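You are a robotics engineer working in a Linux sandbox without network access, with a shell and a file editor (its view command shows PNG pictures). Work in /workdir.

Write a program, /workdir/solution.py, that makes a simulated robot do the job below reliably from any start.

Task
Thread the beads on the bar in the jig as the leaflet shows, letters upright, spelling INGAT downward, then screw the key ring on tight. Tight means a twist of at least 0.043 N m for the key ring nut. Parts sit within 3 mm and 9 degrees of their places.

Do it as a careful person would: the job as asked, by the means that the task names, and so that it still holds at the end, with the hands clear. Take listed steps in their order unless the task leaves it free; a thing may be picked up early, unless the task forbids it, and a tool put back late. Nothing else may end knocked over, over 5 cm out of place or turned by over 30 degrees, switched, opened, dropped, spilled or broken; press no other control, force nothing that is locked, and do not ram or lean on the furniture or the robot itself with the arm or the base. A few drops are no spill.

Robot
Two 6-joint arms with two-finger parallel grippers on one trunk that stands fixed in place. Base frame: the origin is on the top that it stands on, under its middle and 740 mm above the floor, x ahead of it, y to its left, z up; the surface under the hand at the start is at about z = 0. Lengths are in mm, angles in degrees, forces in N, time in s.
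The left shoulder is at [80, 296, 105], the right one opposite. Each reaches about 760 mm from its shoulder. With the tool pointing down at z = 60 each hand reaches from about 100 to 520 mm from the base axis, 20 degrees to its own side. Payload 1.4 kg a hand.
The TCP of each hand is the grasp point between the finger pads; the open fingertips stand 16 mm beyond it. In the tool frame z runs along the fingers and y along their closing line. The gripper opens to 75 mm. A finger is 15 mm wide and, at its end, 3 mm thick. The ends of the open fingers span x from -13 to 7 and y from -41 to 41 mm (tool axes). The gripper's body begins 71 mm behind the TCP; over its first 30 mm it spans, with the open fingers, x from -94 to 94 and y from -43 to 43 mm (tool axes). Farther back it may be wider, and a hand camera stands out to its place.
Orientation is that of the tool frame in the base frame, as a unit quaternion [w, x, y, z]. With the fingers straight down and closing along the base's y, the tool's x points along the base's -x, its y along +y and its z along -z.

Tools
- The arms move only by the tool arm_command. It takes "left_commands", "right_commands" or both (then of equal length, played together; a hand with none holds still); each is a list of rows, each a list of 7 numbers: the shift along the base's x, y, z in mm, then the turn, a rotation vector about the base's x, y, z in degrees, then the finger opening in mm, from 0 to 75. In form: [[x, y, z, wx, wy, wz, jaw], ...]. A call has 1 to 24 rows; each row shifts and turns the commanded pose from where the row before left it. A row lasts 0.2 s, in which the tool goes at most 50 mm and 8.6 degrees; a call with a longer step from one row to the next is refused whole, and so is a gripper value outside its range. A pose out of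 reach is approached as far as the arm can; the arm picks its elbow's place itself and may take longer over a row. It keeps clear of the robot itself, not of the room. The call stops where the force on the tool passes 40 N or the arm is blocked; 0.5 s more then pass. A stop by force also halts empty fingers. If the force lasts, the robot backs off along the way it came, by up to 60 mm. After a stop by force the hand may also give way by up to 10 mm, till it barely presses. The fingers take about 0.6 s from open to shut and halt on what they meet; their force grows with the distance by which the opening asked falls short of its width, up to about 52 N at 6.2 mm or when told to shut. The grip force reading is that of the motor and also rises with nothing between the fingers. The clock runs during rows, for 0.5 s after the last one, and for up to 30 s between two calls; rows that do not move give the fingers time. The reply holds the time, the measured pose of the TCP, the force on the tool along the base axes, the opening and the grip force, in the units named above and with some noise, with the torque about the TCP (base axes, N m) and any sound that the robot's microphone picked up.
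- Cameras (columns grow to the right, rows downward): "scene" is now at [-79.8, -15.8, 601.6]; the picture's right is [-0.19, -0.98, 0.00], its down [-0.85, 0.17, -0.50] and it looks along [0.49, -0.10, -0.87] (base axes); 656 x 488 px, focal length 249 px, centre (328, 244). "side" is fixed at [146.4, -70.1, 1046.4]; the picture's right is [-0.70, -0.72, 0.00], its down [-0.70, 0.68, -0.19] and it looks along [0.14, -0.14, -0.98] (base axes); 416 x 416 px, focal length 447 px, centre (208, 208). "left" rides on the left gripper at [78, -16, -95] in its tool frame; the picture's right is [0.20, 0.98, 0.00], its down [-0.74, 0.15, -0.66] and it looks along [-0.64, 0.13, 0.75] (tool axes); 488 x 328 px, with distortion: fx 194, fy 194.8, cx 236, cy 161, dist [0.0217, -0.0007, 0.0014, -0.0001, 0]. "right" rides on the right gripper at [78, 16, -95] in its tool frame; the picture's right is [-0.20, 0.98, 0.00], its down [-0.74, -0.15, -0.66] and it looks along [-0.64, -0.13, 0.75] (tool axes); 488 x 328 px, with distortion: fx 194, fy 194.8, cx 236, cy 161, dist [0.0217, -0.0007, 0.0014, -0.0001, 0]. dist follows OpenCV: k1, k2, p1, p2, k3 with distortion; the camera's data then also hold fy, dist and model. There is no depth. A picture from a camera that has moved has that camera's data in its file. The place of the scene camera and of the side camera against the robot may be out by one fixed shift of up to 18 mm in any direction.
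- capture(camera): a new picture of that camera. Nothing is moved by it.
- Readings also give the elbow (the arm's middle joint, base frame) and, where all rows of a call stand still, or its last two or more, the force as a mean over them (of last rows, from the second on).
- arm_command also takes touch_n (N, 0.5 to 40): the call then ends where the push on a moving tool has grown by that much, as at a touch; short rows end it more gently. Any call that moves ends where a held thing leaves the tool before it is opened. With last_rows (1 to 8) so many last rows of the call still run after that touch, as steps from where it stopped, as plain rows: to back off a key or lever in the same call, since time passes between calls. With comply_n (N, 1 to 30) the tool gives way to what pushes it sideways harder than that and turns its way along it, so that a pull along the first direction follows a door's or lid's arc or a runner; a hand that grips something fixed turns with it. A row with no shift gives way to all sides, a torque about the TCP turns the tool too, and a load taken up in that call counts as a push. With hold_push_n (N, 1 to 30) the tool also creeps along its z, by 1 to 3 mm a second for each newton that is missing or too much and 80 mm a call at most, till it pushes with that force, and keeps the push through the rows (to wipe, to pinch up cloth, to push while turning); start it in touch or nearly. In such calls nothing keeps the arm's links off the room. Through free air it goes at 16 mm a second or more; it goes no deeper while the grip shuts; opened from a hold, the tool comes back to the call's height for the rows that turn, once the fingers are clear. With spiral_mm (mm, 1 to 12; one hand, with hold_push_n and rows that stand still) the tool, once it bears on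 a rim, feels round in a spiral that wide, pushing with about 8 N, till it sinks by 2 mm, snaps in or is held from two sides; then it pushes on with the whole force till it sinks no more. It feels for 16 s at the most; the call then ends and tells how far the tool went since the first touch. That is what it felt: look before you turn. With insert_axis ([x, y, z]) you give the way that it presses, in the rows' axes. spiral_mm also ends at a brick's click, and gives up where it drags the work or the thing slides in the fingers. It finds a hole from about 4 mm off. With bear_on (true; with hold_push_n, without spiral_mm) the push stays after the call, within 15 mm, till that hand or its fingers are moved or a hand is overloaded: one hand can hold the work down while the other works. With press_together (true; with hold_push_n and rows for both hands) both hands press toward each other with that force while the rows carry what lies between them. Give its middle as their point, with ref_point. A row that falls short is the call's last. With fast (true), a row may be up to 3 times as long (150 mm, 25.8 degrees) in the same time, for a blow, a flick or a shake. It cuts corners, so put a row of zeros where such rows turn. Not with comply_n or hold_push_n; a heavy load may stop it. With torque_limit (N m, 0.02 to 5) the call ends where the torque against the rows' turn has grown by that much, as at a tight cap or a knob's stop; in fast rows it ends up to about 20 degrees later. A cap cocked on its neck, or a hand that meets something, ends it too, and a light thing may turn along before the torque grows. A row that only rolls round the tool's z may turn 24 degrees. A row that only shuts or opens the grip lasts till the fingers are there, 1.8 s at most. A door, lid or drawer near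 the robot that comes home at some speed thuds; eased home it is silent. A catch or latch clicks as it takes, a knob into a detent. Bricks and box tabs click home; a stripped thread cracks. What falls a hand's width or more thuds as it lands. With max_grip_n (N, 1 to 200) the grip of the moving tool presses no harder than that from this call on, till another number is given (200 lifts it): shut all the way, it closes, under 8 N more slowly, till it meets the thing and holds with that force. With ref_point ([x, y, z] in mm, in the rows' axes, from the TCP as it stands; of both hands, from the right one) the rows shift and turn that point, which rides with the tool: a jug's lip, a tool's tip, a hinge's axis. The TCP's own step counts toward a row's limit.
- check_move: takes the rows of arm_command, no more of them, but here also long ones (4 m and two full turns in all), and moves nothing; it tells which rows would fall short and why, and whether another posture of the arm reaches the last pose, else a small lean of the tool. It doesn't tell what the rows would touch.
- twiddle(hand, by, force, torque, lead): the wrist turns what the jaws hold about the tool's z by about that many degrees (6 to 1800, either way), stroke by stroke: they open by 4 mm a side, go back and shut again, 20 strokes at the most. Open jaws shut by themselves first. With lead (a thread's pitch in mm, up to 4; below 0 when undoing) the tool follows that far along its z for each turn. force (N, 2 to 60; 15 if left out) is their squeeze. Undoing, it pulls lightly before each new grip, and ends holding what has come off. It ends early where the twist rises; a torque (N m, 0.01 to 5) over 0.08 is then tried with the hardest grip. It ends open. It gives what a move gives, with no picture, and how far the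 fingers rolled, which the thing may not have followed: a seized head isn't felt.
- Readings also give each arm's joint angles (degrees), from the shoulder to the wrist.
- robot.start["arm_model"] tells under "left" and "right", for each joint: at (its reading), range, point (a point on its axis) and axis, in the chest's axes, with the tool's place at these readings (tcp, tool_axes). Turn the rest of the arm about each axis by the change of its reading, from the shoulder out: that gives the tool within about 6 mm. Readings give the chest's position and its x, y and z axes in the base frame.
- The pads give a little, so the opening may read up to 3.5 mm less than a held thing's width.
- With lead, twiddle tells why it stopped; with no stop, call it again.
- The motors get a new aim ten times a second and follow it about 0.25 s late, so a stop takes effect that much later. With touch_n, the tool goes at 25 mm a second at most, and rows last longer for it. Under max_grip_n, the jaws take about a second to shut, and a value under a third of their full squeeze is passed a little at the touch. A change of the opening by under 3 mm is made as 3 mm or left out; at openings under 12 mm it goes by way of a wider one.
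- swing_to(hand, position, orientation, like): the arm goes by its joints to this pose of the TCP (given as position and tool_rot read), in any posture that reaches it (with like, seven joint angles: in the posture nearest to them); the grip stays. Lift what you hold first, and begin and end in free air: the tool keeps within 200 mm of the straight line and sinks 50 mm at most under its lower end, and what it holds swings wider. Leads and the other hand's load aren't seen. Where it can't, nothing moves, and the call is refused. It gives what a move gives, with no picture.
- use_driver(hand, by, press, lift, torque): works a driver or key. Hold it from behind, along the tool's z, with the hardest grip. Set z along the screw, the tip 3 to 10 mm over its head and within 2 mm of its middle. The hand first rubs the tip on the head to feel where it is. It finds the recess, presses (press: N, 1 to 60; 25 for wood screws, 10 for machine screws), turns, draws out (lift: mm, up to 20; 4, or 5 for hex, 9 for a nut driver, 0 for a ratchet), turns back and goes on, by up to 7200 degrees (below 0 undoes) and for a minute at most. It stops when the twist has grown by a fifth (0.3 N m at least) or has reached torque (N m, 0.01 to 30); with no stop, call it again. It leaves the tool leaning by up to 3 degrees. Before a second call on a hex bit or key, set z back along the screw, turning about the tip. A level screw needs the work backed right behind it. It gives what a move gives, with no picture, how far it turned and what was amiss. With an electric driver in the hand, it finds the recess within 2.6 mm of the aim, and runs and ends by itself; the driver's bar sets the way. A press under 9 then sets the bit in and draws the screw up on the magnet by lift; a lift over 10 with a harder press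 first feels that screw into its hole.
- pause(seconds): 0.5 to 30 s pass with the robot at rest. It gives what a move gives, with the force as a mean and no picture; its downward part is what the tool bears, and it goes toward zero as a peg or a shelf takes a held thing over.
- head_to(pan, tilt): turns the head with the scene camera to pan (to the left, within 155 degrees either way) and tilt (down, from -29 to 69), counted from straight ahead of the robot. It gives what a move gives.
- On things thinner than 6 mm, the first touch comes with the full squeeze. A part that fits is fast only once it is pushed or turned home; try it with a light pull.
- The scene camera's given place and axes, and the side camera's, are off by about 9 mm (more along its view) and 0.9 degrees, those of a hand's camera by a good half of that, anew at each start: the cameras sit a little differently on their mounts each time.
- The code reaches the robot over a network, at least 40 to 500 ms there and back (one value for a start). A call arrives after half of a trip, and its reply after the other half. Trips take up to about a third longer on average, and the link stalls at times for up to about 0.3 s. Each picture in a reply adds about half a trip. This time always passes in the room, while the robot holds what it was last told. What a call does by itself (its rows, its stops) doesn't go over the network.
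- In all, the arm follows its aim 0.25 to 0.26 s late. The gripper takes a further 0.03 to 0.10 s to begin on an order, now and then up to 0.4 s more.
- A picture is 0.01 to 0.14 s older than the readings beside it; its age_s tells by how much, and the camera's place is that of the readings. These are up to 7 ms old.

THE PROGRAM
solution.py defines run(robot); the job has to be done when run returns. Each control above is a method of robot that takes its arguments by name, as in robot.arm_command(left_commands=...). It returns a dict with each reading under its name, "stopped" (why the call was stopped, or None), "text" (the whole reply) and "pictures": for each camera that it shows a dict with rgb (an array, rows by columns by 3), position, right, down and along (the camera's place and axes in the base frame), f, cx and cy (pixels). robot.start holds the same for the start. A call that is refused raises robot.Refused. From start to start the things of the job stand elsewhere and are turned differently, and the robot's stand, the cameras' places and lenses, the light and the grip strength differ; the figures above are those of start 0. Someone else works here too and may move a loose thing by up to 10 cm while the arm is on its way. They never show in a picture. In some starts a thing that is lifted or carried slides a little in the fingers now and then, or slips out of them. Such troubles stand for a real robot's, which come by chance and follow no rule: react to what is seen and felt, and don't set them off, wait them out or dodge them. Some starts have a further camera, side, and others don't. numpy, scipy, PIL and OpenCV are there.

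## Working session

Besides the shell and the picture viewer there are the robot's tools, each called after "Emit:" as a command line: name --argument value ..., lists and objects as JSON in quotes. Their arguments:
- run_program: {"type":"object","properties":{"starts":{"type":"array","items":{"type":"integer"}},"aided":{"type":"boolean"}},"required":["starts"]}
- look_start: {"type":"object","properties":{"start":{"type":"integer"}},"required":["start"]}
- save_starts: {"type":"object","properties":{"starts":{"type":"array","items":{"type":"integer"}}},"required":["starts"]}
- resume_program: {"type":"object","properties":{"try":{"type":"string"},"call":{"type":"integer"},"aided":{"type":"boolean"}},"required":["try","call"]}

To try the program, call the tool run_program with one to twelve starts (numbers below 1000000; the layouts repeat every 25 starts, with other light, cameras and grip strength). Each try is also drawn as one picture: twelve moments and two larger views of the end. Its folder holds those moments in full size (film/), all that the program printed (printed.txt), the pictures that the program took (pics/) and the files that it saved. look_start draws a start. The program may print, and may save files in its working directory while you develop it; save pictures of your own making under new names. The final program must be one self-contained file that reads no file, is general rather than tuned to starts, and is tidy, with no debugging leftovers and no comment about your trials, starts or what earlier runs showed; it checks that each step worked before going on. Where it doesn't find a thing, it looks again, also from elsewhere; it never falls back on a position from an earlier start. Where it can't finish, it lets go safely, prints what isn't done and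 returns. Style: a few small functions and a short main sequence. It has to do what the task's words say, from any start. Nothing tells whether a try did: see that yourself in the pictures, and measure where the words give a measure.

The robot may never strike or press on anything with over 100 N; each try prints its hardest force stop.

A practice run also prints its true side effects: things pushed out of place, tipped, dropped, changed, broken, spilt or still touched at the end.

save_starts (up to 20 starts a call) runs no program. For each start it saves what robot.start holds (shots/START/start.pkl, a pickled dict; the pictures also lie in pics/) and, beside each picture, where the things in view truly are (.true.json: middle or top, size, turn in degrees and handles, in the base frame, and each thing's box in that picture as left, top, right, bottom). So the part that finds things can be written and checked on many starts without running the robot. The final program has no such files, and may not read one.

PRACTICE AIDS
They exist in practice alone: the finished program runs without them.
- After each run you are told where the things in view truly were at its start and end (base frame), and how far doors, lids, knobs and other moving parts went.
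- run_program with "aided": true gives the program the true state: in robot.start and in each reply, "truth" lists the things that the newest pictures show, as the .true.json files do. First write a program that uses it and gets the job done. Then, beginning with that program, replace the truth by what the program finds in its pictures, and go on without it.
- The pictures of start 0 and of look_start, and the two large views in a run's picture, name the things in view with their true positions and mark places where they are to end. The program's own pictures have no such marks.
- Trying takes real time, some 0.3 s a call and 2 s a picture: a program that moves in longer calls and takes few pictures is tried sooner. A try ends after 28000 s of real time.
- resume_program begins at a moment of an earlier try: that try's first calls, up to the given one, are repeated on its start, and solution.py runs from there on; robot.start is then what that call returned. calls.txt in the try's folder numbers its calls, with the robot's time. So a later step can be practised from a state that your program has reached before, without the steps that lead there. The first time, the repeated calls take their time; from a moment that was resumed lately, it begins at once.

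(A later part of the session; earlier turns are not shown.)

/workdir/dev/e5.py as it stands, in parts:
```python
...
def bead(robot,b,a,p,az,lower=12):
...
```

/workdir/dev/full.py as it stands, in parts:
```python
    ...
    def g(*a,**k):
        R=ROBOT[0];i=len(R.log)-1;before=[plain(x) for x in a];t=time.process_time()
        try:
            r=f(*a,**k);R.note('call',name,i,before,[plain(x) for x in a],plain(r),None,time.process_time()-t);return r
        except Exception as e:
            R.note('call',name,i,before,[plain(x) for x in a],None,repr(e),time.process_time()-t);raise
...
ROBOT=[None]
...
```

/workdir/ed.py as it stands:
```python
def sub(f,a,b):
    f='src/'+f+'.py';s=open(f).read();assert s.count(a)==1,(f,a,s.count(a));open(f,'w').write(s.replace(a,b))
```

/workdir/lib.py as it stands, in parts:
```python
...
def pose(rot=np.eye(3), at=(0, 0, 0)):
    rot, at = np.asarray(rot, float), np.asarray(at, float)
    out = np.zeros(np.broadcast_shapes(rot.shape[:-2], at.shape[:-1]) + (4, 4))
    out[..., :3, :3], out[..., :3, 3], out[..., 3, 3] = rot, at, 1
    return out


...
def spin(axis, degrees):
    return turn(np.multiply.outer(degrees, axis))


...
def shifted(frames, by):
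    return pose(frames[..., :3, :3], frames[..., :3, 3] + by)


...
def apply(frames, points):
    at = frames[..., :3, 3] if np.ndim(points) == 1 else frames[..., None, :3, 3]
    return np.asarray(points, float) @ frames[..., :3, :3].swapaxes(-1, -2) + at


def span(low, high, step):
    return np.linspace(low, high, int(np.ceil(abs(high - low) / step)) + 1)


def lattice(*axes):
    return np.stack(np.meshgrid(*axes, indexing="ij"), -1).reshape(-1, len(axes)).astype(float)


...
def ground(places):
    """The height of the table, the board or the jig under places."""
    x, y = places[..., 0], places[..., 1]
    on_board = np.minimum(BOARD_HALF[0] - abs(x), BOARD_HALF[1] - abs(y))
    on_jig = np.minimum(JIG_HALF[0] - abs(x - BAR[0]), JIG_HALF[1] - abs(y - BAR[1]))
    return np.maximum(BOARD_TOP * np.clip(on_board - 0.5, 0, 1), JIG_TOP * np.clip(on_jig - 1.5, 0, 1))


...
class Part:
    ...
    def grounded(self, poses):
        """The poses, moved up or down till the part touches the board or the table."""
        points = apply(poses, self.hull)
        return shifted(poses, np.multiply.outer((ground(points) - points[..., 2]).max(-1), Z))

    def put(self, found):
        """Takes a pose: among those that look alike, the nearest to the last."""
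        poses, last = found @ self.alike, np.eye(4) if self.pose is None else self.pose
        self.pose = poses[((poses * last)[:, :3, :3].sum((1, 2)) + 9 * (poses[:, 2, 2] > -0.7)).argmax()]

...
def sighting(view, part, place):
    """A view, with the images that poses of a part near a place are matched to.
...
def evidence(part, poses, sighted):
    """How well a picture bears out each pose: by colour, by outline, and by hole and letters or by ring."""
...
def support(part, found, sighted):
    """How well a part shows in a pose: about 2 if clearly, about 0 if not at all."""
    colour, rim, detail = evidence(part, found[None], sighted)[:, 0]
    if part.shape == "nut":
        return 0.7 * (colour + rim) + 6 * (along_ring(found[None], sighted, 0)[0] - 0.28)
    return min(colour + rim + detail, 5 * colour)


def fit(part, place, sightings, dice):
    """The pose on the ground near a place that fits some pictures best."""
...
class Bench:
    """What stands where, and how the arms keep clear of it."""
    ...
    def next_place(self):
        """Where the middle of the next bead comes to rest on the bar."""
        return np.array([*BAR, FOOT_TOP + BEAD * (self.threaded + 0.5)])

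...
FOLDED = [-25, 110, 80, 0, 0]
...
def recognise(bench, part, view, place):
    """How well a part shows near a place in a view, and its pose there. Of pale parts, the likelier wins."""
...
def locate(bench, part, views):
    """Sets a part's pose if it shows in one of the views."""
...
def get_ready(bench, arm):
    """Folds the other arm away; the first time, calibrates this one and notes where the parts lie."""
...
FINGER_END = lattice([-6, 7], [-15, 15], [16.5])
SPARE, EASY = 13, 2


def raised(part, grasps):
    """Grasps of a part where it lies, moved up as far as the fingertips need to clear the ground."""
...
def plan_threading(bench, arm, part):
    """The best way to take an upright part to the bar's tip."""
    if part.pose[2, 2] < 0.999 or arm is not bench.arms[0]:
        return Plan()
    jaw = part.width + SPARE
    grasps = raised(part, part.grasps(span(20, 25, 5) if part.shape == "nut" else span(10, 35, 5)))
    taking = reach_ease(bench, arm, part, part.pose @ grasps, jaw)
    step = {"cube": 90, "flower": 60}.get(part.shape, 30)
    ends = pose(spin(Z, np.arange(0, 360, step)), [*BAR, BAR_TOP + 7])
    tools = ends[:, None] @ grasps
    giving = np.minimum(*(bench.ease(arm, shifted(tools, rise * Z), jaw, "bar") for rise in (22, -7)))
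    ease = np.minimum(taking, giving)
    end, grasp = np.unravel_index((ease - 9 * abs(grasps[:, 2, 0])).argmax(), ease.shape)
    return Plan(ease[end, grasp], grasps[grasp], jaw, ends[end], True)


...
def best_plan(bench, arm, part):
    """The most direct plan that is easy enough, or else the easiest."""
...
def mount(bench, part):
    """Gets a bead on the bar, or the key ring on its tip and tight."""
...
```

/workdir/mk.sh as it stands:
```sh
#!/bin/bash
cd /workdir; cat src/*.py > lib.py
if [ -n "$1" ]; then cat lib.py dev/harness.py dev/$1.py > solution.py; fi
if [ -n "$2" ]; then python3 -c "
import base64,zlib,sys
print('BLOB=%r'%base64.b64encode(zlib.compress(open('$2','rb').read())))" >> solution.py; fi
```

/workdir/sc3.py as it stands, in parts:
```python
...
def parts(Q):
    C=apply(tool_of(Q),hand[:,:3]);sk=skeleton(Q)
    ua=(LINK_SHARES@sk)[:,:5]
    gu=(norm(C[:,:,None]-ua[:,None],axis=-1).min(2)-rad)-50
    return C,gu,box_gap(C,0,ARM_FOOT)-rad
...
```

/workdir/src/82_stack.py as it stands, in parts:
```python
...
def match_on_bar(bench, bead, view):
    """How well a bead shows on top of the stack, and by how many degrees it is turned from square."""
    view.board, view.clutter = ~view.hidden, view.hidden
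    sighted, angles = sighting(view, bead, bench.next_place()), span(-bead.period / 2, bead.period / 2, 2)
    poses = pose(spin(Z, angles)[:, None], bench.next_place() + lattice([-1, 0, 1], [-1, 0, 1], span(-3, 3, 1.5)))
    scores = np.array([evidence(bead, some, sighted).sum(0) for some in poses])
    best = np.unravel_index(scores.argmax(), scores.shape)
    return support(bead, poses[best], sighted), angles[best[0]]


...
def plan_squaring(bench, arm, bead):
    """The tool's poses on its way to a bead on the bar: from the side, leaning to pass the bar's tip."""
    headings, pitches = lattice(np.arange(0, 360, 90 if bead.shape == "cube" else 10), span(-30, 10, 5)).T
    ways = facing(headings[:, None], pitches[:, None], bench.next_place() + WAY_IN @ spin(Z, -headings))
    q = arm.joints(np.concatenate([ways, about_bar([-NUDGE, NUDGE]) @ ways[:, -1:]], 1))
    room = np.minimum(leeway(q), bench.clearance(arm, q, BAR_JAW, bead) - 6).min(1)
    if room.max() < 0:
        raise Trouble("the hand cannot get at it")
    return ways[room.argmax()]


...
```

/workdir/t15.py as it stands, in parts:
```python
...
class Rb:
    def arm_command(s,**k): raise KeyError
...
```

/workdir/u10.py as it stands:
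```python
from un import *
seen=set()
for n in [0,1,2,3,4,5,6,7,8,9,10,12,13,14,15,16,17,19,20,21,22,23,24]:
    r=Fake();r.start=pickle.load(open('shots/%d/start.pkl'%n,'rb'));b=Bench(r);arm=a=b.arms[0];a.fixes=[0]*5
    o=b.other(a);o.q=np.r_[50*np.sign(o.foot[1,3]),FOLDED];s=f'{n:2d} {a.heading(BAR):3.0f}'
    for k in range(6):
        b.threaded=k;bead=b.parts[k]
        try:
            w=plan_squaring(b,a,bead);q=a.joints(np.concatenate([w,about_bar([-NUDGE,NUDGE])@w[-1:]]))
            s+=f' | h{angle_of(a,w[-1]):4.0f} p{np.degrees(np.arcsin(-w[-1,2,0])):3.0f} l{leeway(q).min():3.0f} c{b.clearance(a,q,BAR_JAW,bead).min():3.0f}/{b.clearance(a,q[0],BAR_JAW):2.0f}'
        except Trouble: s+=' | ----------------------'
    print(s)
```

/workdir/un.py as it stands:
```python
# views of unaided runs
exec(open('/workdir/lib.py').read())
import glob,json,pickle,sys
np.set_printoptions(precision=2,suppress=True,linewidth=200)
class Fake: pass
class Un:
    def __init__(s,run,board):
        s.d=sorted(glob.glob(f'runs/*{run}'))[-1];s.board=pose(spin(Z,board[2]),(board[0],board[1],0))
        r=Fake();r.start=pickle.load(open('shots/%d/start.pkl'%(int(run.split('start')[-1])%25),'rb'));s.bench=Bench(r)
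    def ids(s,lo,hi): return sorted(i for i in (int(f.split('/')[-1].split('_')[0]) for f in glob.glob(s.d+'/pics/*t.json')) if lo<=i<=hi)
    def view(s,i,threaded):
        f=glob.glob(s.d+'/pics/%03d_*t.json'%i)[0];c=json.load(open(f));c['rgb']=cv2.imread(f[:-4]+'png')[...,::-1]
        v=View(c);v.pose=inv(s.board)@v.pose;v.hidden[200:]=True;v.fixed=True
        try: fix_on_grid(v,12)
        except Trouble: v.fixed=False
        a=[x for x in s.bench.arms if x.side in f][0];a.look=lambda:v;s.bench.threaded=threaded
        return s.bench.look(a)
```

```bash
cd /workdir; export OMP_NUM_THREADS=1; python3 - <<'E'
from ed import sub
sub('82_stack','''    sighted, angles = sighting(view, bead, bench.next_place()), span(-bead.period / 2, bead.period / 2, 2)
    poses = pose(spin(Z, angles)[:, None], bench.next_place() + lattice([-1, 0, 1], [-1, 0, 1], span(-3, 3, 1.5)))
    scores = np.array([evidence(bead, some, sighted).sum(0) for some in poses])
    best = np.unravel_index(scores.argmax(), scores.shape)
    return support(bead, poses[best], sighted), angles[best[0]]
''','''    place, angles = bench.next_place(), np.arange(0, bead.period, 3)
    poses = pose(spin(Z, angles + LEAD)[:, None], place + lattice([-1, 0, 1], [-1, 0, 1], span(-3, 3, 1.5)))
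    sighted = sighting(view, bead, place)
    scores = np.array([evidence(bead, some, sighted).sum(0) for some in poses])
    mean = np.exp(10 * scores).sum(1) @ np.exp(2j * np.pi * angles / bead.period)
    return support(bead, poses.reshape(-1, 4, 4)[scores.argmax()], sighted), np.angle(mean) / 2 / np.pi * bead.period
''')
sub('82_stack','''    headings, pitches = lattice(np.arange(0, 360, 90 if bead.shape == "cube" else 10), span(-30, 10, 5)).T''',
'''    headings, pitches = lattice(range(LEAD, 360, 90 if bead.shape == "cube" else 10), span(-30, 10, 5)).T''')
sub('70_plan','ends = pose(spin(Z, np.arange(0, 360, step)), ','ends = pose(spin(Z, range(LEAD, 360, step)), ')
sub('70_plan','''SPARE, EASY = 13, 2
''','''SPARE, EASY = 13, 2
# Beads are set this many degrees ahead of square, since tightening turns the bar a little in the jig.
LEAD = 2
''')
E
./mk.sh askew; python3 lint.py; cat src/82_stack.py; python3 u10.py | awk '{print substr($0,1,90)}' | grep -c -- ---; python3 u10.py | awk '{print substr($0,1,60)}'
```

```text
once: []
attrs never read set()
undefined {'trouble'}
1645 lines; >120: [] >110: 20
blank runs []
# ---------------------------------------------------------------- the stack on the bar

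BAR_JAW, SQUARE, NUDGE = 44, 4, 14
WAY_IN = np.array([[45, 0, 26], [22, 0, 21], [0, 0, 16], [0, 0, 2.0]])


def match_on_bar(bench, bead, view):
    """How well a bead shows on top of the stack, and by how many degrees it is turned from square."""
    view.board, view.clutter = ~view.hidden, view.hidden
    place, angles = bench.next_place(), np.arange(0, bead.period, 3)
    poses = pose(spin(Z, angles + LEAD)[:, None], place + lattice([-1, 0, 1], [-1, 0, 1], span(-3, 3, 1.5)))
    sighted = sighting(view, bead, place)
    scores = np.array([evidence(bead, some, sighted).sum(0) for some in poses])
    mean = np.exp(10 * scores).sum(1) @ np.exp(2j * np.pi * angles / bead.period)
    return support(bead, poses.reshape(-1, 4, 4)[scores.argmax()], sighted), np.angle(mean) / 2 / np.pi * bead.period


def about_bar(angles):
    return pose(spin(Z, angles), [*BAR, 0]) @ pose(at=[*-BAR, 0])


def plan_squaring(bench, arm, bead):
    """The tool's poses on its way to a bead on the bar: from the side, leaning to pass the bar's tip."""
    headings, pitches = lattice(range(LEAD, 360, 90 if bead.shape == "cube" else 10), span(-30, 10, 5)).T
    ways = facing(headings[:, None], pitches[:, None], bench.next_place() + WAY_IN @ spin(Z, -headings))
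    q = arm.joints(np.concatenate([ways, about_bar([-NUDGE, NUDGE]) @ ways[:, -1:]], 1))
    room = np.minimum(leeway(q), bench.clearance(arm, q, BAR_JAW, bead) - 6).min(1)
    if room.max() < 0:
        raise Trouble("the hand cannot get at it")
    return ways[room.argmax()]


def square_up(bench, arm, bead):
    """Looks closely at a bead on the bar, and turns it bit by bit till it is square to the board."""
    (beside, _, above, around), hold = plan_squaring(bench, arm, bead), pose(at=HOLD)
    arm.jaw = BAR_JAW
    bench.travel(arm, arm.joints(beside))
    try:
        for _ in range(7):
            arm.glide(above)
            shows, askew = match_on_bar(bench, bead, bench.look(arm))
            if shows < SEEN or abs(askew) <= SQUARE:
                return
            if arm.settle(about_bar(np.clip(askew, -NUDGE, NUDGE)) @ around @ hold, ON_BAR, hold, tries=6) < 2.5:
                arm.grip(0)
                arm.glide(around)
                arm.grip(BAR_JAW)
        raise Trouble("it does not follow the fingers")
    finally:
        arm.grip(BAR_JAW)
        arm.glide(above)
        arm.glide(beside)


def seat(bench, arm, bead):
    """Tells whether a bead shows in its place on the bar. If so, sees to it that it sits square."""
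    bead.pose = None
    for aside in (0, 50, -50):
        with suppress(Trouble):
            shows, askew = match_on_bar(bench, bead, bench.look_at(arm, bench.next_place(), 150, aside))
            if shows > SEEN:
                break
    else:
        return False
    try:
        if bead.shape == "flower" or bead.shape == "cube" and abs(askew) > SQUARE:
            square_up(bench, arm, bead)
    except Trouble as trouble:
        print("The %s may sit askew: %s." % (bead.name, trouble))
    return True


0
 0  56 | h -64 p-20 l  7 c 12/19 | h 126 p-30 l  1 c 12/33 |
 1  88 | h  74 p-20 l  6 c 12/20 | h -86 p-20 l  9 c 12/33 |
 2  62 | h  80 p-20 l  9 c 12/22 | h 120 p-30 l  2 c 12/33 |
 3  92 | h -90 p-20 l 11 c 12/20 | h -90 p-20 l  8 c 12/33 |
 4  89 | h -77 p-20 l  7 c 12/19 | h -87 p-20 l  9 c 12/33 |
 5  68 | h  84 p-20 l  9 c 12/22 | h 114 p-30 l  6 c 12/33 |
 6  57 | h  65 p-20 l  6 c 12/19 | h 125 p-30 l  1 c 12/33 |
 7  63 | h  79 p-20 l  8 c 12/22 | h 119 p-30 l  3 c 12/33 |
 8  62 | h  80 p-20 l  9 c 12/22 | h 120 p-30 l  2 c 12/33 |
 9  62 | h -80 p-20 l  8 c 12/20 | h 120 p-30 l  1 c 12/33 |
10  71 | h -79 p-20 l  8 c 12/19 | h 111 p-20 l 11 c 12/33 |
12  54 | h -62 p-20 l  7 c 12/19 | h -52 p-20 l  1 c 12/33 |
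13  66 | h -74 p-20 l  9 c 12/19 | h 116 p-30 l  7 c 12/33 |
14  72 | h  80 p-20 l  7 c 12/22 | h 110 p-20 l 12 c 12/33 |
15  70 | h -68 p-20 l  7 c 12/20 | h 112 p-20 l 10 c 12/33 |
16  88 | h  84 p-20 l  8 c 12/19 | h  94 p-20 l 10 c 12/33 |
17  70 | h -68 p-20 l  6 c 12/20 | h 112 p-20 l 14 c 12/33 |
19  76 | h  76 p-20 l  7 c 12/22 | h 106 p-20 l 13 c 12/33 |
20  71 | h -79 p-20 l  7 c 12/19 | h 111 p-20 l 10 c 12/33 |
21  63 | h -71 p-20 l  7 c 12/19 | h 119 p-30 l  3 c 12/33 |
22  72 | h -80 p-20 l 10 c 12/19 | h 110 p-20 l 10 c 12/33 |
23  64 | h -82 p-20 l  8 c 12/20 | h 118 p-30 l  1 c 12/33 |
24  58 | h -66 p-20 l  6 c 12/19 | h 124 p-30 l  2 c 12/33 |
```

```bash
cd /workdir; export OMP_NUM_THREADS=1; cp -r src src_old11; python3 - <<'E'
from ed import sub
sub('82_stack','if room.max() < 0:','if room.max() < -3:')
sub('50_parts','''        self.pose, self.sightings = None, []
''','''        self.pose, self.sightings, self.perch = None, [], 0
''')
sub('50_parts','''        """The poses, moved up or down till the part touches the board or the table."""
        points = apply(poses, self.hull)
        return shifted(poses, np.multiply.outer((ground(points) - points[..., 2]).max(-1), Z))
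''','''        """The poses, moved up or down till the part rests so high over the board or the table."""
        points = apply(poses, self.hull)
        return shifted(poses, np.multiply.outer((ground(points) - points[..., 2]).max(-1) + perch, Z))
''')
sub('50_parts','def grounded(self, poses):','def grounded(self, poses, perch=0):')
sub('55_sight','def fit(part, place, sightings, dice):\n    """The pose on the ground near a place that fits some pictures best."""','def fit(part, place, perch, sightings, dice):\n    """The pose near a place, so high over the ground, that fits some pictures best."""')
sub('55_sight','@ lie, places))','@ lie, places), perch)')
sub('55_sight','steps * [1, 1, 0, 0, 0, 6]))','steps * [1, 1, 0, 0, 0, 6]), perch)')
sub('65_find','def recognise(bench, part, view, place):','def recognise(bench, part, view, place, perch=0):')
sub('65_find','found = fit(one, place, [sighted], bench.dice)','found = fit(one, place, perch, [sighted], bench.dice)')
sub('65_find','best, part.sightings = shows, []','best, part.sightings, part.perch = shows, [], 0')
sub('65_find','recognise(bench, part, view, part.pose[:3, 3])','recognise(bench, part, view, part.pose[:3, 3], part.perch)')
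sub('65_find','''    part.put(fit(part, (found + part.pose)[:3, 3] / 2, part.sightings, bench.dice) if part.sightings[1:] else found)
''','''    if part.sightings[1:]:
        found = fit(part, (found + part.pose)[:3, 3] / 2, part.perch, part.sightings, bench.dice)
    part.put(found)
''')
sub('65_find','''def inspect(bench, arm, part):
    """Looks closely at a part from two sides, following it if it lies elsewhere; tells how well it shows."""
    part.sightings, best = [], 0
''','''def note_perch(part, sights):
    """Raises a part to where two lines of sight cross, if that is well over the ground: it lies on something."""
    eyes, places = np.swapaxes(sights, 0, 1)
    shares = np.linalg.lstsq((places - eyes).T * [1, -1], eyes[1] - eyes[0], rcond=None)[0]
    one, other = eyes + shares[:, None] * (places - eyes)
    crossed = pose(part.pose[:3, :3], (one + other) / 2)
    perch = (crossed - part.grounded(crossed))[2, 3]
    if norm(one - other) < 3 and 4 < perch < 25 and norm(eyes[1] - eyes[0]) > 60:
        part.pose, part.perch, part.sightings = crossed, perch, []


def inspect(bench, arm, part):
    """Looks closely at a part from two sides, following it if it lies elsewhere; tells how well it shows."""
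    part.sightings, best, sights = [], 0, []
''')
sub('65_find','''        if not shows and not locate(bench, part, [view]) and aside >= 0 and not part.sightings:
            break
''','''        if shows or locate(bench, part, [view]):
            sights.append([view.pose[:3, 3], part.pose[:3, 3]])
            if sights[1:]:
                note_perch(part, sights[-2:])
        elif aside >= 0 and not part.sightings:
            break
''')
sub('70_plan','lack = (ground(part.pose[:3, 3]) + 1.5','lack = (ground(part.pose[:3, 3]) + part.perch + 1.5')
sub('80_handle','arm.load, arm.held, part.pose, part.sightings = part, held, None, []','arm.load, arm.held, part.pose, part.sightings, part.perch = part, held, None, [], 0')
E
./mk.sh; python3 lint.py; grep -n "fit(" lib.py
cat > u14.py <<'E'
from un import *
U=Un('048_start201',(304,57,-135));b=U.bench;g=b.parts[3]
for lo in (157,174,230,247,264,280,297,313):
    ids=U.ids(lo,lo+14);it=iter(ids)
    def look_at(*a):
        i=next(it);v=U.view(i,3);print('   ',i,v.fixed,'' if g.pose is None else g.pose[:3,3],round(g.perch,1));return v
    b.look_at=look_at;g.pose=None;locate(b,g,[U.view(ids[0],3)])
    try: print(lo,inspect(b,b.arms[0],g),g.pose[:3,3],g.pose[2,2].round(2),g.perch,len(g.sightings))
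    except StopIteration: print('out of views')
y=b.parts[4];locate(b,y,[U.view(135,3)]);print('yellow',y.pose[:3,3])
a=b.arms[0];a.fixes=[0]*5;o=b.other(a);o.q=np.r_[50*np.sign(o.foot[1,3]),FOLDED]
p=best_plan(b,a,g);print(p.ease,p.threads,p.grasp)
E
python3 u14.py
```

```text
once: []
attrs never read set()
undefined {'trouble'}
1662 lines; >120: [] >110: 20
blank runs []
870:def fit(part, place, perch, sightings, dice):
1094:        found = fit(one, place, perch, [sighted], bench.dice)
1155:        found = fit(part, (found + part.pose)[:3, 3] / 2, part.perch, part.sightings, bench.dice)
    157 True [-106.54   -7.12   15.  ] 0
    160 True [-106.45   -7.05   15.  ] 0
    162 True [-114.12  -21.91   28.16] 13.2
    165 True [-114.39  -21.67   28.2 ] 13.2
    168 True [-114.11  -21.9    28.2 ] 13.2
157 3.5822689795410634 [-114.51  -22.54   28.2 ] 1.0 13.200209627876397 2
    174 True [-108.61  -10.33   15.  ] 0
    177 True [-108.51  -10.27   15.  ] 0
    179 True [-113.57  -22.83   28.67] 13.7
    182 True [-114.56  -21.96   27.74] 12.7
    185 True [-114.48  -22.72   29.02] 14.0
174 0 [-114.36  -22.59   28.93] 1.0 13.92532680346904 0
    230 True [-129.88  -34.2    15.  ] 0
    233 True [-129.88  -34.22   15.  ] 0
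    235 True [-112.18  -22.05   29.89] 14.9
    239 True [-113.95  -23.24   29.89] 14.9
230 3.465812144696781 [-114.24  -22.67   29.89] 1.0 14.894280848928439 2
    247 True [-130.94  -38.98   15.  ] 0
    251 True [-130.96  -39.23   15.  ] 0
    253 True [-114.41  -21.67   28.77] 13.8
    256 True [-114.5   -22.55   28.77] 13.8
247 3.3326957120686336 [-114.45  -22.57   28.77] 1.0 13.769102219216478 2
    264 True [-127.13  -34.1    15.  ] 0
    267 True [-127.1   -34.12   15.  ] 0
    269 True [-113.28  -21.74   29.16] 14.2
    272 True [-114.98  -21.45   27.89] 12.9
    275 True [-114.41  -22.62   29.08] 14.1
264 0 [-114.98  -23.7    28.49] 1.0 13.489762260887751 0
    280 True [-124.98  -32.98   15.  ] 0
    283 True [-124.98  -32.77   15.  ] 0
    285 True [-113.33  -21.94   29.25] 14.3
    289 True [-115.19  -21.37   27.77] 12.8
    292 True [-114.56  -22.58   29.02] 14.0
280 0 [-114.48  -22.55   28.96] 1.0 13.964340045762825 0
    297 True [-129.14  -36.18   15.  ] 0
    299 True [-129.1   -36.32   15.  ] 0
    302 True [-114.63  -22.53   28.27] 13.3
    305 True [-114.43  -22.5    28.66] 13.7
    308 True [-114.39  -22.62   28.94] 13.9
297 0 [-114.1   -22.31   29.46] 1.0 14.457737179564731 0
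    313 True [-125.63  -33.45   15.  ] 0
    315 True [-125.63  -33.45   15.  ] 0
    319 True [-133.35  -34.74   15.  ] 0
    322 True [-114.55  -22.17   26.93] 11.9
    324 True [-114.28  -22.7    28.67] 13.7
313 0 [-114.67  -23.06   28.51] 1.0 13.511411796495665 0
yellow [-112.52  -22.63   15.  ]
5.271065428125553 True [[-0.98 -0.    0.17 -1.27]
 [-0.    1.   -0.    0.  ]
 [-0.17  0.   -0.98 12.98]
 [ 0.    0.    0.    1.  ]]
```

```bash
cd /workdir; export OMP_NUM_THREADS=1; python3 - <<'E'
from ed import sub
sub('65_find','            if sights[1:]:\n','            if sights[1:] and not part.perch:\n')
sub('65_find','4 < perch < 25','7 < perch < 25')
E
./mk.sh; python3 lint.py; python3 u14.py | grep -v '^    '
cat dev/full.py > dev/mid.py; cat >> dev/mid.py <<'E'
def main(robot):
    ROBOT[0]=robot
    r=robot.arm_command(left_commands=[[0,0,30,0,0,0,75]]*2);pics={}
    for c in('scene','left','right'): pics.update(robot.capture(camera=c)['pictures'])
    robot.start=dict(r,pictures=pics)
    b=Bench(robot);b.threaded=3;get_ready(b,b.arms[0])
    for p in b.parts[3:5]: mount(b,p);print(p.name,'done',len(robot.log))
E
./mk.sh mid; grep -n " capture" runs/048_start201/calls.txt | sed -n '62,80p' | tr '\n' ';'
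```

```text
once: []
attrs never read set()
undefined {'trouble'}
1662 lines; >120: [] >110: 20
blank runs []
157 3.5472288777440144 [-114.27  -21.96   28.16] 1.0 13.156645110459323 2
174 3.5923236575265483 [-114.3   -22.36   28.61] 1.0 13.606320614995816 2
230 3.4556389752637338 [-114.19  -22.83   30.  ] 1.0 15.000843839255303 2
247 3.3317306429202107 [-114.5   -22.63   28.69] 1.0 13.690063426240307 2
264 3.481598668599477 [-114.26  -22.52   29.69] 1.0 14.688614247837151 2
280 3.442001767334185 [-114.39  -22.62   29.21] 1.0 14.209317071369181 2
297 3.1694210754889482 [-113.3   -21.67   30.62] 1.0 15.621114010313619 2
313 2.7241016926355295 [-129.53  -33.16   17.12] 0.71 0 2
yellow [-112.58  -22.5    15.  ]
8.0 False [[ -0.29  -0.42   0.86 -10.93]
 [ -0.55   0.81   0.2   -1.98]
 [ -0.78  -0.42  -0.47   6.83]
 [  0.     0.     0.     1.  ]]
186:186 513.8 s capture;189:189 549.5 s capture;192:192 558.9 s capture;195:195 567.3 s capture;197:197 573.2 s capture;200:200 583.8 s capture;202:202 590.0 s capture;205:205 600.4 s capture;208:208 610.7 s capture;211:211 619.3 s capture;213:213 624.8 s capture;216:216 634.8 s capture;218:218 640.9 s capture;220:220 647.4 s capture;223:223 655.5 s capture;226:226 664.5 s capture;228:228 671.2 s capture;231:231 680.4 s capture;233:233 686.6 s capture;
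```

Emit:
resume_program --try "048_start201" --call 181 --aided true

```text
start 201: the program ran to its end; ended at 861 s after 156 calls; force stops 0; side effects: none; picture: runs/051_start201/film.png
truly, at the start (base frame, mm): red flower bead middle [195.0, 40.0, 15.0], turned 168.0 degrees; purple letter bead middle [359.0, 19.0, 15.0], turned 51.0 degrees; blue letter bead middle [108.0, -47.0, 15.0], turned 106.0 degrees; green letter bead middle [336.0, 88.0, 15.0], turned 99.0 degrees; yellow letter bead middle [367.0, 152.0, 15.0], turned -144.0 degrees; pink letter bead middle [547.0, 149.0, 15.0], turned -63.0 degrees; white round bead middle [227.0, 163.0, 8.0], turned 75.0 degrees; key ring nut middle [306.0, 200.0, 15.0], turned -169.0 degrees; orange letter bead middle [407.0, 88.0, 15.0], turned -138.0 degrees; teal letter bead middle [223.0, -88.0, 15.0], turned -145.0 degrees; charm bar middle [290.0, 71.0, 76.0], turned -135.0 degrees; bead board middle [304.0, 57.0, 15.0], turned -135.0 degrees; bead charm leaflet middle [552.0, -88.0, 133.0], turned -131.0 degrees
truly, at the end (base frame, mm): red flower bead middle [290.0, 70.0, 42.0], turned 167.0 degrees; purple letter bead middle [290.0, 71.0, 56.0], turned 133.0 degrees; blue letter bead middle [290.0, 71.0, 70.0], turned 133.0 degrees; green letter bead middle [290.0, 71.0, 84.0], turned -133.0 degrees; yellow letter bead middle [290.0, 71.0, 98.0], turned -134.0 degrees; pink letter bead middle [547.0, 149.0, 15.0], turned -63.0 degrees; white round bead middle [227.0, 163.0, 8.0], turned 75.0 degrees; key ring nut middle [307.0, 200.0, 15.0], turned -169.0 degrees; charm bar middle [290.0, 71.0, 76.0], turned -135.0 degrees; bead board middle [304.0, 57.0,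 15.0], turned -135.0 degrees; orange letter bead middle [407.0, 88.0, 15.0], turned -138.0 degrees; teal letter bead middle [223.0, -88.0, 15.0], turned -145.0 degrees; bead charm leaflet middle [552.0, -88.0, 133.0], turned -131.0 degrees
green bead done 106
yellow bead done 157
```

```bash
cd /workdir; ./mk.sh; cp lib.py solution.py; cp -r src src_old12; python3 lint.py
```

```text
once: []
attrs never read set()
undefined {'trouble'}
1662 lines; >120: [] >110: 20
blank runs []
```

Emit:
run_program --starts '[306,307,308,309,310,312]'

```text
start 306: the program ran to its end; ended at 1344 s after 554 calls; force stops 0; side effects: none; picture: runs/052_start306/film.png
truly, at the start (base frame, mm): red flower bead middle [518.0, -394.0, 15.0], turned -44.0 degrees; purple letter bead middle [182.0, 33.0, 7.0], turned 173.0 degrees; blue letter bead middle [536.0, -351.0, 15.0], turned -101.0 degrees; green letter bead middle [336.0, -56.0, 11.0], turned -87.0 degrees; yellow letter bead middle [247.0, -20.0, 15.0], turned 106.0 degrees; pink letter bead middle [177.0, -252.0, 7.0], turned -118.0 degrees; white round bead middle [349.0, -355.0, 15.0], turned 132.0 degrees; key ring nut middle [222.0, -227.0, 15.0], turned 1.0 degrees; charm bar middle [318.0, -240.0, 76.0], turned -45.0 degrees; teal letter bead middle [477.0, -308.0, 15.0], turned -55.0 degrees; bead board middle [332.0, -226.0, 15.0], turned -45.0 degrees; orange letter bead middle [301.0, -124.0, 15.0], turned -48.0 degrees; bead charm leaflet middle [480.0, 3.0, 133.0], turned -46.0 degrees
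truly, at the end (base frame, mm): red flower bead middle [318.0, -241.0, 42.0], turned -46.0 degrees; purple letter bead middle [318.0, -241.0, 56.0], turned -132.0 degrees; blue letter bead middle [318.0, -241.0, 70.0], turned -47.0 degrees; green letter bead middle [318.0, -241.0, 84.0], turned 46.0 degrees; yellow letter bead middle [318.0, -240.0, 98.0], turned 134.0 degrees; pink letter bead middle [318.0, -241.0, 112.0], turned 134.0 degrees; white round bead middle [318.0, -241.0, 126.0], turned 136.0 degrees; key ring nut middle [318.0, -241.0, 154.0], turned 178.0 degrees; charm bar middle [318.0, -241.0, 76.0], turned -48.0 degrees; bead board middle [332.0, -226.0, 15.0], turned -45.0 degrees; orange letter bead middle [301.0, -124.0, 15.0], turned -48.0 degrees; bead charm leaflet middle [480.0, 3.0, 133.0], turned -46.0 degrees; teal letter bead middle [477.0, -308.0, 15.0], turned -55.0 degrees
The beads are on the bar and the key ring is tight.

start 307: the program ran to its end; ended at 1062 s after 438 calls; force stops 0; side effects: none; picture: runs/052_start307/film.png
truly, at the start (base frame, mm): red flower bead middle [582.0, -252.0, 15.0], turned -18.0 degrees; purple letter bead middle [482.0, -233.0, 15.0], turned -116.0 degrees; blue letter bead middle [442.0, -421.0, 15.0], turned 74.0 degrees; green letter bead middle [215.0, 34.0, 15.0], turned 130.0 degrees; yellow letter bead middle [546.0, -226.0, 15.0], turned 53.0 degrees; pink letter bead middle [358.0, -117.0, 15.0], turned 123.0 degrees; white round bead middle [297.0, -112.0, 15.0], turned 173.0 degrees; key ring nut middle [586.0, -347.0, 15.0], turned -85.0 degrees; charm bar middle [354.0, -205.0, 76.0], turned -45.0 degrees; bead board middle [368.0, -191.0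, 15.0], turned -45.0 degrees; teal letter bead middle [513.0, -272.0, 15.0], turned -55.0 degrees; orange letter bead middle [336.0, -88.0, 15.0], turned -48.0 degrees; bead charm leaflet middle [545.0, 19.0, 133.0], turned -45.0 degrees
truly, at the end (base frame, mm): red flower bead middle [353.0, -206.0, 42.0], turned -49.0 degrees; purple letter bead middle [354.0, -205.0, 56.0], turned -137.0 degrees; blue letter bead middle [354.0, -205.0, 70.0], turned 43.0 degrees; green letter bead middle [354.0, -205.0, 84.0], turned 133.0 degrees; yellow letter bead middle [354.0, -205.0, 98.0], turned 44.0 degrees; pink letter bead middle [354.0, -205.0, 112.0], turned -136.0 degrees; white round bead middle [354.0, -205.0, 126.0], turned 161.0 degrees; key ring nut middle [354.0, -205.0, 154.0], turned 14.0 degrees; charm bar middle [354.0, -205.0, 76.0], turned -48.0 degrees; bead board middle [368.0, -191.0, 15.0], turned -45.0 degrees; teal letter bead middle [513.0, -272.0, 15.0], turned -55.0 degrees; orange letter bead middle [336.0, -88.0, 15.0], turned -48.0 degrees; bead charm leaflet middle [545.0, 19.0, 133.0], turned -45.0 degrees
The beads are on the bar and the key ring is tight.

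start 308: the program ran to its end; ended at 1132 s after 442 calls; force stops 0; side effects: none; picture: runs/052_start308/film.png
truly, at the start (base frame, mm): red flower bead middle [289.0, -175.0, 15.0], turned 107.0 degrees; purple letter bead middle [397.0, -76.0, 15.0], turned -136.0 degrees; blue letter bead middle [459.0, -482.0, 7.0], turned -149.0 degrees; green letter bead middle [134.0, -36.0, 15.0], turned -87.0 degrees; yellow letter bead middle [255.0, -154.0, 15.0], turned 28.0 degrees; pink letter bead middle [229.0, -81.0, 15.0], turned 174.0 degrees; white round bead middle [389.0, -13.0, 7.0], turned 68.0 degrees; key ring nut middle [507.0, -419.0, 15.0], turned -98.0 degrees; charm bar middle [354.0, -205.0, 76.0], turned -45.0 degrees; teal letter bead middle [513.0, -272.0, 15.0], turned -55.0 degrees; bead board middle [368.0, -191.0, 15.0], turned -45.0 degrees; orange letter bead middle [336.0, -88.0, 15.0], turned -48.0 degrees; bead charm leaflet middle [523.0, 13.0, 133.0], turned -41.0 degrees
truly, at the end (base frame, mm): red flower bead middle [353.0, -205.0, 42.0], turned 75.0 degrees; purple letter bead middle [353.0, -205.0, 56.0], turned -132.0 degrees; blue letter bead middle [354.0, -205.0, 70.0], turned 46.0 degrees; green letter bead middle [354.0, -206.0, 84.0], turned -134.0 degrees; yellow letter bead middle [353.0, -206.0, 98.0], turned 45.0 degrees; pink letter bead middle [353.0, -206.0, 112.0], turned 135.0 degrees; white round bead middle [353.0, -206.0, 126.0], turned 70.0 degrees; key ring nut middle [354.0, -205.0, 154.0], turned 14.0 degrees; charm bar middle [354.0, -205.0, 76.0], turned -47.0 degrees; bead board middle [368.0, -191.0, 15.0], turned -45.0 degrees; orange letter bead middle [336.0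, -88.0, 15.0], turned -48.0 degrees; teal letter bead middle [513.0, -272.0, 15.0], turned -55.0 degrees; bead charm leaflet middle [523.0, 13.0, 133.0], turned -41.0 degrees
The beads are on the bar and the key ring is tight.

start 309: the program ran to its end; ended at 1212 s after 496 calls; force stops 0; side effects: none; picture: runs/052_start309/film.png
truly, at the start (base frame, mm): red flower bead middle [418.0, -329.0, 15.0], turned -136.0 degrees; purple letter bead middle [259.0, -88.0, 15.0], turned -99.0 degrees; blue letter bead middle [383.0, -397.0, 7.0], turned -149.0 degrees; green letter bead middle [447.0, -109.0, 15.0], turned 63.0 degrees; yellow letter bead middle [215.0, -62.0, 15.0], turned -151.0 degrees; pink letter bead middle [338.0, -153.0, 15.0], turned 118.0 degrees; white round bead middle [232.0, -191.0, 15.0], turned -103.0 degrees; key ring nut middle [504.0, -457.0, 9.0], turned -110.0 degrees; charm bar middle [354.0, -205.0, 76.0], turned -45.0 degrees; teal letter bead middle [513.0, -272.0, 15.0], turned -55.0 degrees; bead board middle [368.0, -191.0, 15.0], turned -45.0 degrees; orange letter bead middle [336.0, -88.0, 15.0], turned -48.0 degrees; bead charm leaflet middle [591.0, -29.0, 133.0], turned -43.0 degrees
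truly, at the end (base frame, mm): red flower bead middle [353.0, -206.0, 42.0], turned -165.0 degrees; purple letter bead middle [354.0, -206.0, 56.0], turned -135.0 degrees; blue letter bead middle [353.0, -205.0, 70.0], turned -136.0 degrees; green letter bead middle [354.0, -205.0, 84.0], turned 132.0 degrees; yellow letter bead middle [354.0, -205.0, 98.0], turned 43.0 degrees; pink letter bead middle [354.0, -205.0, 112.0], turned 133.0 degrees; white round bead middle [353.0, -205.0, 126.0], turned -105.0 degrees; key ring nut middle [354.0, -205.0, 154.0], turned -166.0 degrees; charm bar middle [354.0, -205.0, 76.0], turned -48.0 degrees; bead board middle [368.0, -191.0, 15.0], turned -45.0 degrees; orange letter bead middle [336.0, -88.0, 15.0], turned -48.0 degrees; teal letter bead middle [513.0, -272.0, 15.0], turned -55.0 degrees
The red bead may sit askew: it does not follow the fingers.
Trying again: the right arm was stopped: stopped in row 17 (right hand): the held thing left the tool; the commanded pose is now the measured one.
The beads are on the bar and the key ring is tight.

start 310: the program ran to its end; ended at 1033 s after 398 calls; force stops 0; side effects: none; picture: runs/052_start310/film.png
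truly, at the start (base frame, mm): red flower bead middle [378.0, -112.0, 15.0], turned 99.0 degrees; purple letter bead middle [210.0, -18.0, 15.0], turned 92.0 degrees; blue letter bead middle [380.0, -320.0, 15.0], turned 122.0 degrees; green letter bead middle [341.0, -45.0, 15.0], turned -169.0 degrees; yellow letter bead middle [337.0, -103.0, 15.0], turned -157.0 degrees; pink letter bead middle [101.0, -12.0, 15.0], turned -141.0 degrees; white round bead middle [206.0, -124.0, 15.0], turned -169.0 degrees; key ring nut middle [314.0, -264.0, 15.0], turned -64.0 degrees; teal letter bead middle [477.0, -237.0, 15.0], turned -55.0 degrees; charm bar middle [318.0, -170.0, 76.0], turned -45.0 degrees; bead board middle [332.0, -156.0, 15.0], turned -45.0 degrees; orange letter bead middle [301.0, -53.0, 15.0], turned -48.0 degrees; bead charm leaflet middle [543.0, -21.0, 133.0], turned -47.0 degrees
truly, at the end (base frame, mm): red flower bead middle [318.0, -170.0, 42.0], turned 134.0 degrees; purple letter bead middle [318.0, -170.0, 56.0], turned 134.0 degrees; blue letter bead middle [319.0, -170.0, 70.0], turned 134.0 degrees; green letter bead middle [319.0, -170.0, 84.0], turned -136.0 degrees; yellow letter bead middle [318.0, -170.0, 98.0], turned -137.0 degrees; pink letter bead middle [318.0, -170.0, 112.0], turned -137.0 degrees; white round bead middle [318.0, -170.0, 126.0], turned 171.0 degrees; key ring nut middle [318.0, -170.0, 154.0], turned 14.0 degrees; charm bar middle [318.0, -170.0, 76.0], turned -47.0 degrees; bead board middle [332.0, -156.0, 15.0], turned -45.0 degrees; orange letter bead middle [301.0, -53.0, 15.0], turned -48.0 degrees; teal letter bead middle [477.0, -237.0, 15.0], turned -55.0 degrees
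The beads are on the bar and the key ring is tight.

start 312: the program ran to its end; ended at 1365 s after 491 calls; force stops 0; side effects: none; picture: runs/052_start312/film.png
truly, at the start (base frame, mm): red flower bead middle [371.0, -142.0, 8.0], turned 178.0 degrees; purple letter bead middle [216.0, 118.0, 15.0], turned -19.0 degrees; blue letter bead middle [309.0, 153.0, 15.0], turned 105.0 degrees; green letter bead middle [182.0, 428.0, 15.0], turned 74.0 degrees; yellow letter bead middle [376.0, 222.0, 15.0], turned -42.0 degrees; pink letter bead middle [332.0, 78.0, 15.0], turned 78.0 degrees; white round bead middle [303.0, 339.0, 15.0], turned -90.0 degrees; key ring nut middle [198.0, 8.0, 15.0], turned -40.0 degrees; orange letter bead middle [325.0, 250.0, 15.0], turned -93.0 degrees; bead charm leaflet middle [535.0, 242.0, 133.0], turned -89.0 degrees; charm bar middle [255.0, 155.0, 76.0], turned -90.0 degrees; bead board middle [275.0, 155.0, 15.0], turned -90.0 degrees; teal letter bead middle [320.0, -5.0, 15.0], turned -100.0 degrees
truly, at the end (base frame, mm): red flower bead middle [254.0, 155.0, 42.0], turned 90.0 degrees; purple letter bead middle [254.0, 154.0, 56.0], turned -1.0 degrees; blue letter bead middle [254.0, 155.0, 70.0], turned 90.0 degrees; green letter bead middle [254.0, 155.0, 84.0], turned 92.0 degrees; yellow letter bead middle [254.0, 155.0, 98.0], turned 2.0 degrees; pink letter bead middle [254.0, 155.0, 112.0], turned 90.0 degrees; white round bead middle [255.0, 154.0, 126.0], turned -78.0 degrees; key ring nut middle [255.0, 155.0, 154.0], turned -28.0 degrees; orange letter bead middle [325.0, 250.0, 15.0], turned -93.0 degrees; charm bar middle [255.0, 155.0, 76.0], turned -93.0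 degrees; bead board middle [275.0, 155.0, 15.0], turned -90.0 degrees; bead charm leaflet middle [535.0, 242.0, 133.0], turned -89.0 degrees
Trying again: the white bead did not come up.
The beads are on the bar and the key ring is tight.
```

```bash
cd /workdir && export OMP_NUM_THREADS=1 && cmp lib.py solution.py && python3 lint.py; python3 stack.py 052_start306:332,-226,-45 052_start307:368,-191,-45 052_start308:368,-191,-45 052_start309:368,-191,-45 052_start310:332,-156,-45 052_start312:275,155,-90; ls runs | tail -12
```

```text
once: []
attrs never read set()
undefined {'trouble'}
1662 lines; >120: [] >110: 20
blank runs []
049_start5
050_start225
050_start226
050_start230
050_start237
051_start201
052_start306
052_start307
052_start308
052_start309
052_start310
052_start312
```

```bash
cd /workdir && cat src/82_stack.py && cat runs/052_start309/printed.txt
```

```text
# ---------------------------------------------------------------- the stack on the bar

BAR_JAW, SQUARE, NUDGE = 44, 4, 14
WAY_IN = np.array([[45, 0, 26], [22, 0, 21], [0, 0, 16], [0, 0, 2.0]])


def match_on_bar(bench, bead, view):
    """How well a bead shows on top of the stack, and by how many degrees it is turned from square."""
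    view.board, view.clutter = ~view.hidden, view.hidden
    place, angles = bench.next_place(), np.arange(0, bead.period, 3)
    poses = pose(spin(Z, angles + LEAD)[:, None], place + lattice([-1, 0, 1], [-1, 0, 1], span(-3, 3, 1.5)))
    sighted = sighting(view, bead, place)
    scores = np.array([evidence(bead, some, sighted).sum(0) for some in poses])
    mean = np.exp(10 * scores).sum(1) @ np.exp(2j * np.pi * angles / bead.period)
    return support(bead, poses.reshape(-1, 4, 4)[scores.argmax()], sighted), np.angle(mean) / 2 / np.pi * bead.period


def about_bar(angles):
    return pose(spin(Z, angles), [*BAR, 0]) @ pose(at=[*-BAR, 0])


def plan_squaring(bench, arm, bead):
    """The tool's poses on its way to a bead on the bar: from the side, leaning to pass the bar's tip."""
    headings, pitches = lattice(range(LEAD, 360, 90 if bead.shape == "cube" else 10), span(-30, 10, 5)).T
    ways = facing(headings[:, None], pitches[:, None], bench.next_place() + WAY_IN @ spin(Z, -headings))
    q = arm.joints(np.concatenate([ways, about_bar([-NUDGE, NUDGE]) @ ways[:, -1:]], 1))
    room = np.minimum(leeway(q), bench.clearance(arm, q, BAR_JAW, bead) - 6).min(1)
    if room.max() < -3:
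        raise Trouble("the hand cannot get at it")
    return ways[room.argmax()]


def square_up(bench, arm, bead):
    """Looks closely at a bead on the bar, and turns it bit by bit till it is square to the board."""
    (beside, _, above, around), hold = plan_squaring(bench, arm, bead), pose(at=HOLD)
    arm.jaw = BAR_JAW
    bench.travel(arm, arm.joints(beside))
    try:
        for _ in range(7):
            arm.glide(above)
            shows, askew = match_on_bar(bench, bead, bench.look(arm))
            if shows < SEEN or abs(askew) <= SQUARE:
                return
            if arm.settle(about_bar(np.clip(askew, -NUDGE, NUDGE)) @ around @ hold, ON_BAR, hold, tries=6) < 2.5:
                arm.grip(0)
                arm.glide(around)
                arm.grip(BAR_JAW)
        raise Trouble("it does not follow the fingers")
    finally:
        arm.grip(BAR_JAW)
        arm.glide(above)
        arm.glide(beside)


def seat(bench, arm, bead):
    """Tells whether a bead shows in its place on the bar. If so, sees to it that it sits square."""
    bead.pose = None
    for aside in (0, 50, -50):
        with suppress(Trouble):
            shows, askew = match_on_bar(bench, bead, bench.look_at(arm, bench.next_place(), 150, aside))
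            if shows > SEEN:
                break
    else:
        return False
    try:
        if bead.shape == "flower" or bead.shape == "cube" and abs(askew) > SQUARE:
            square_up(bench, arm, bead)
    except Trouble as trouble:
        print("The %s may sit askew: %s." % (bead.name, trouble))
    return True


The red bead may sit askew: it does not follow the fingers.
Trying again: the right arm was stopped: stopped in row 17 (right hand): the held thing left the tool; the commanded pose is now the measured one.
The beads are on the bar and the key ring is tight.
```

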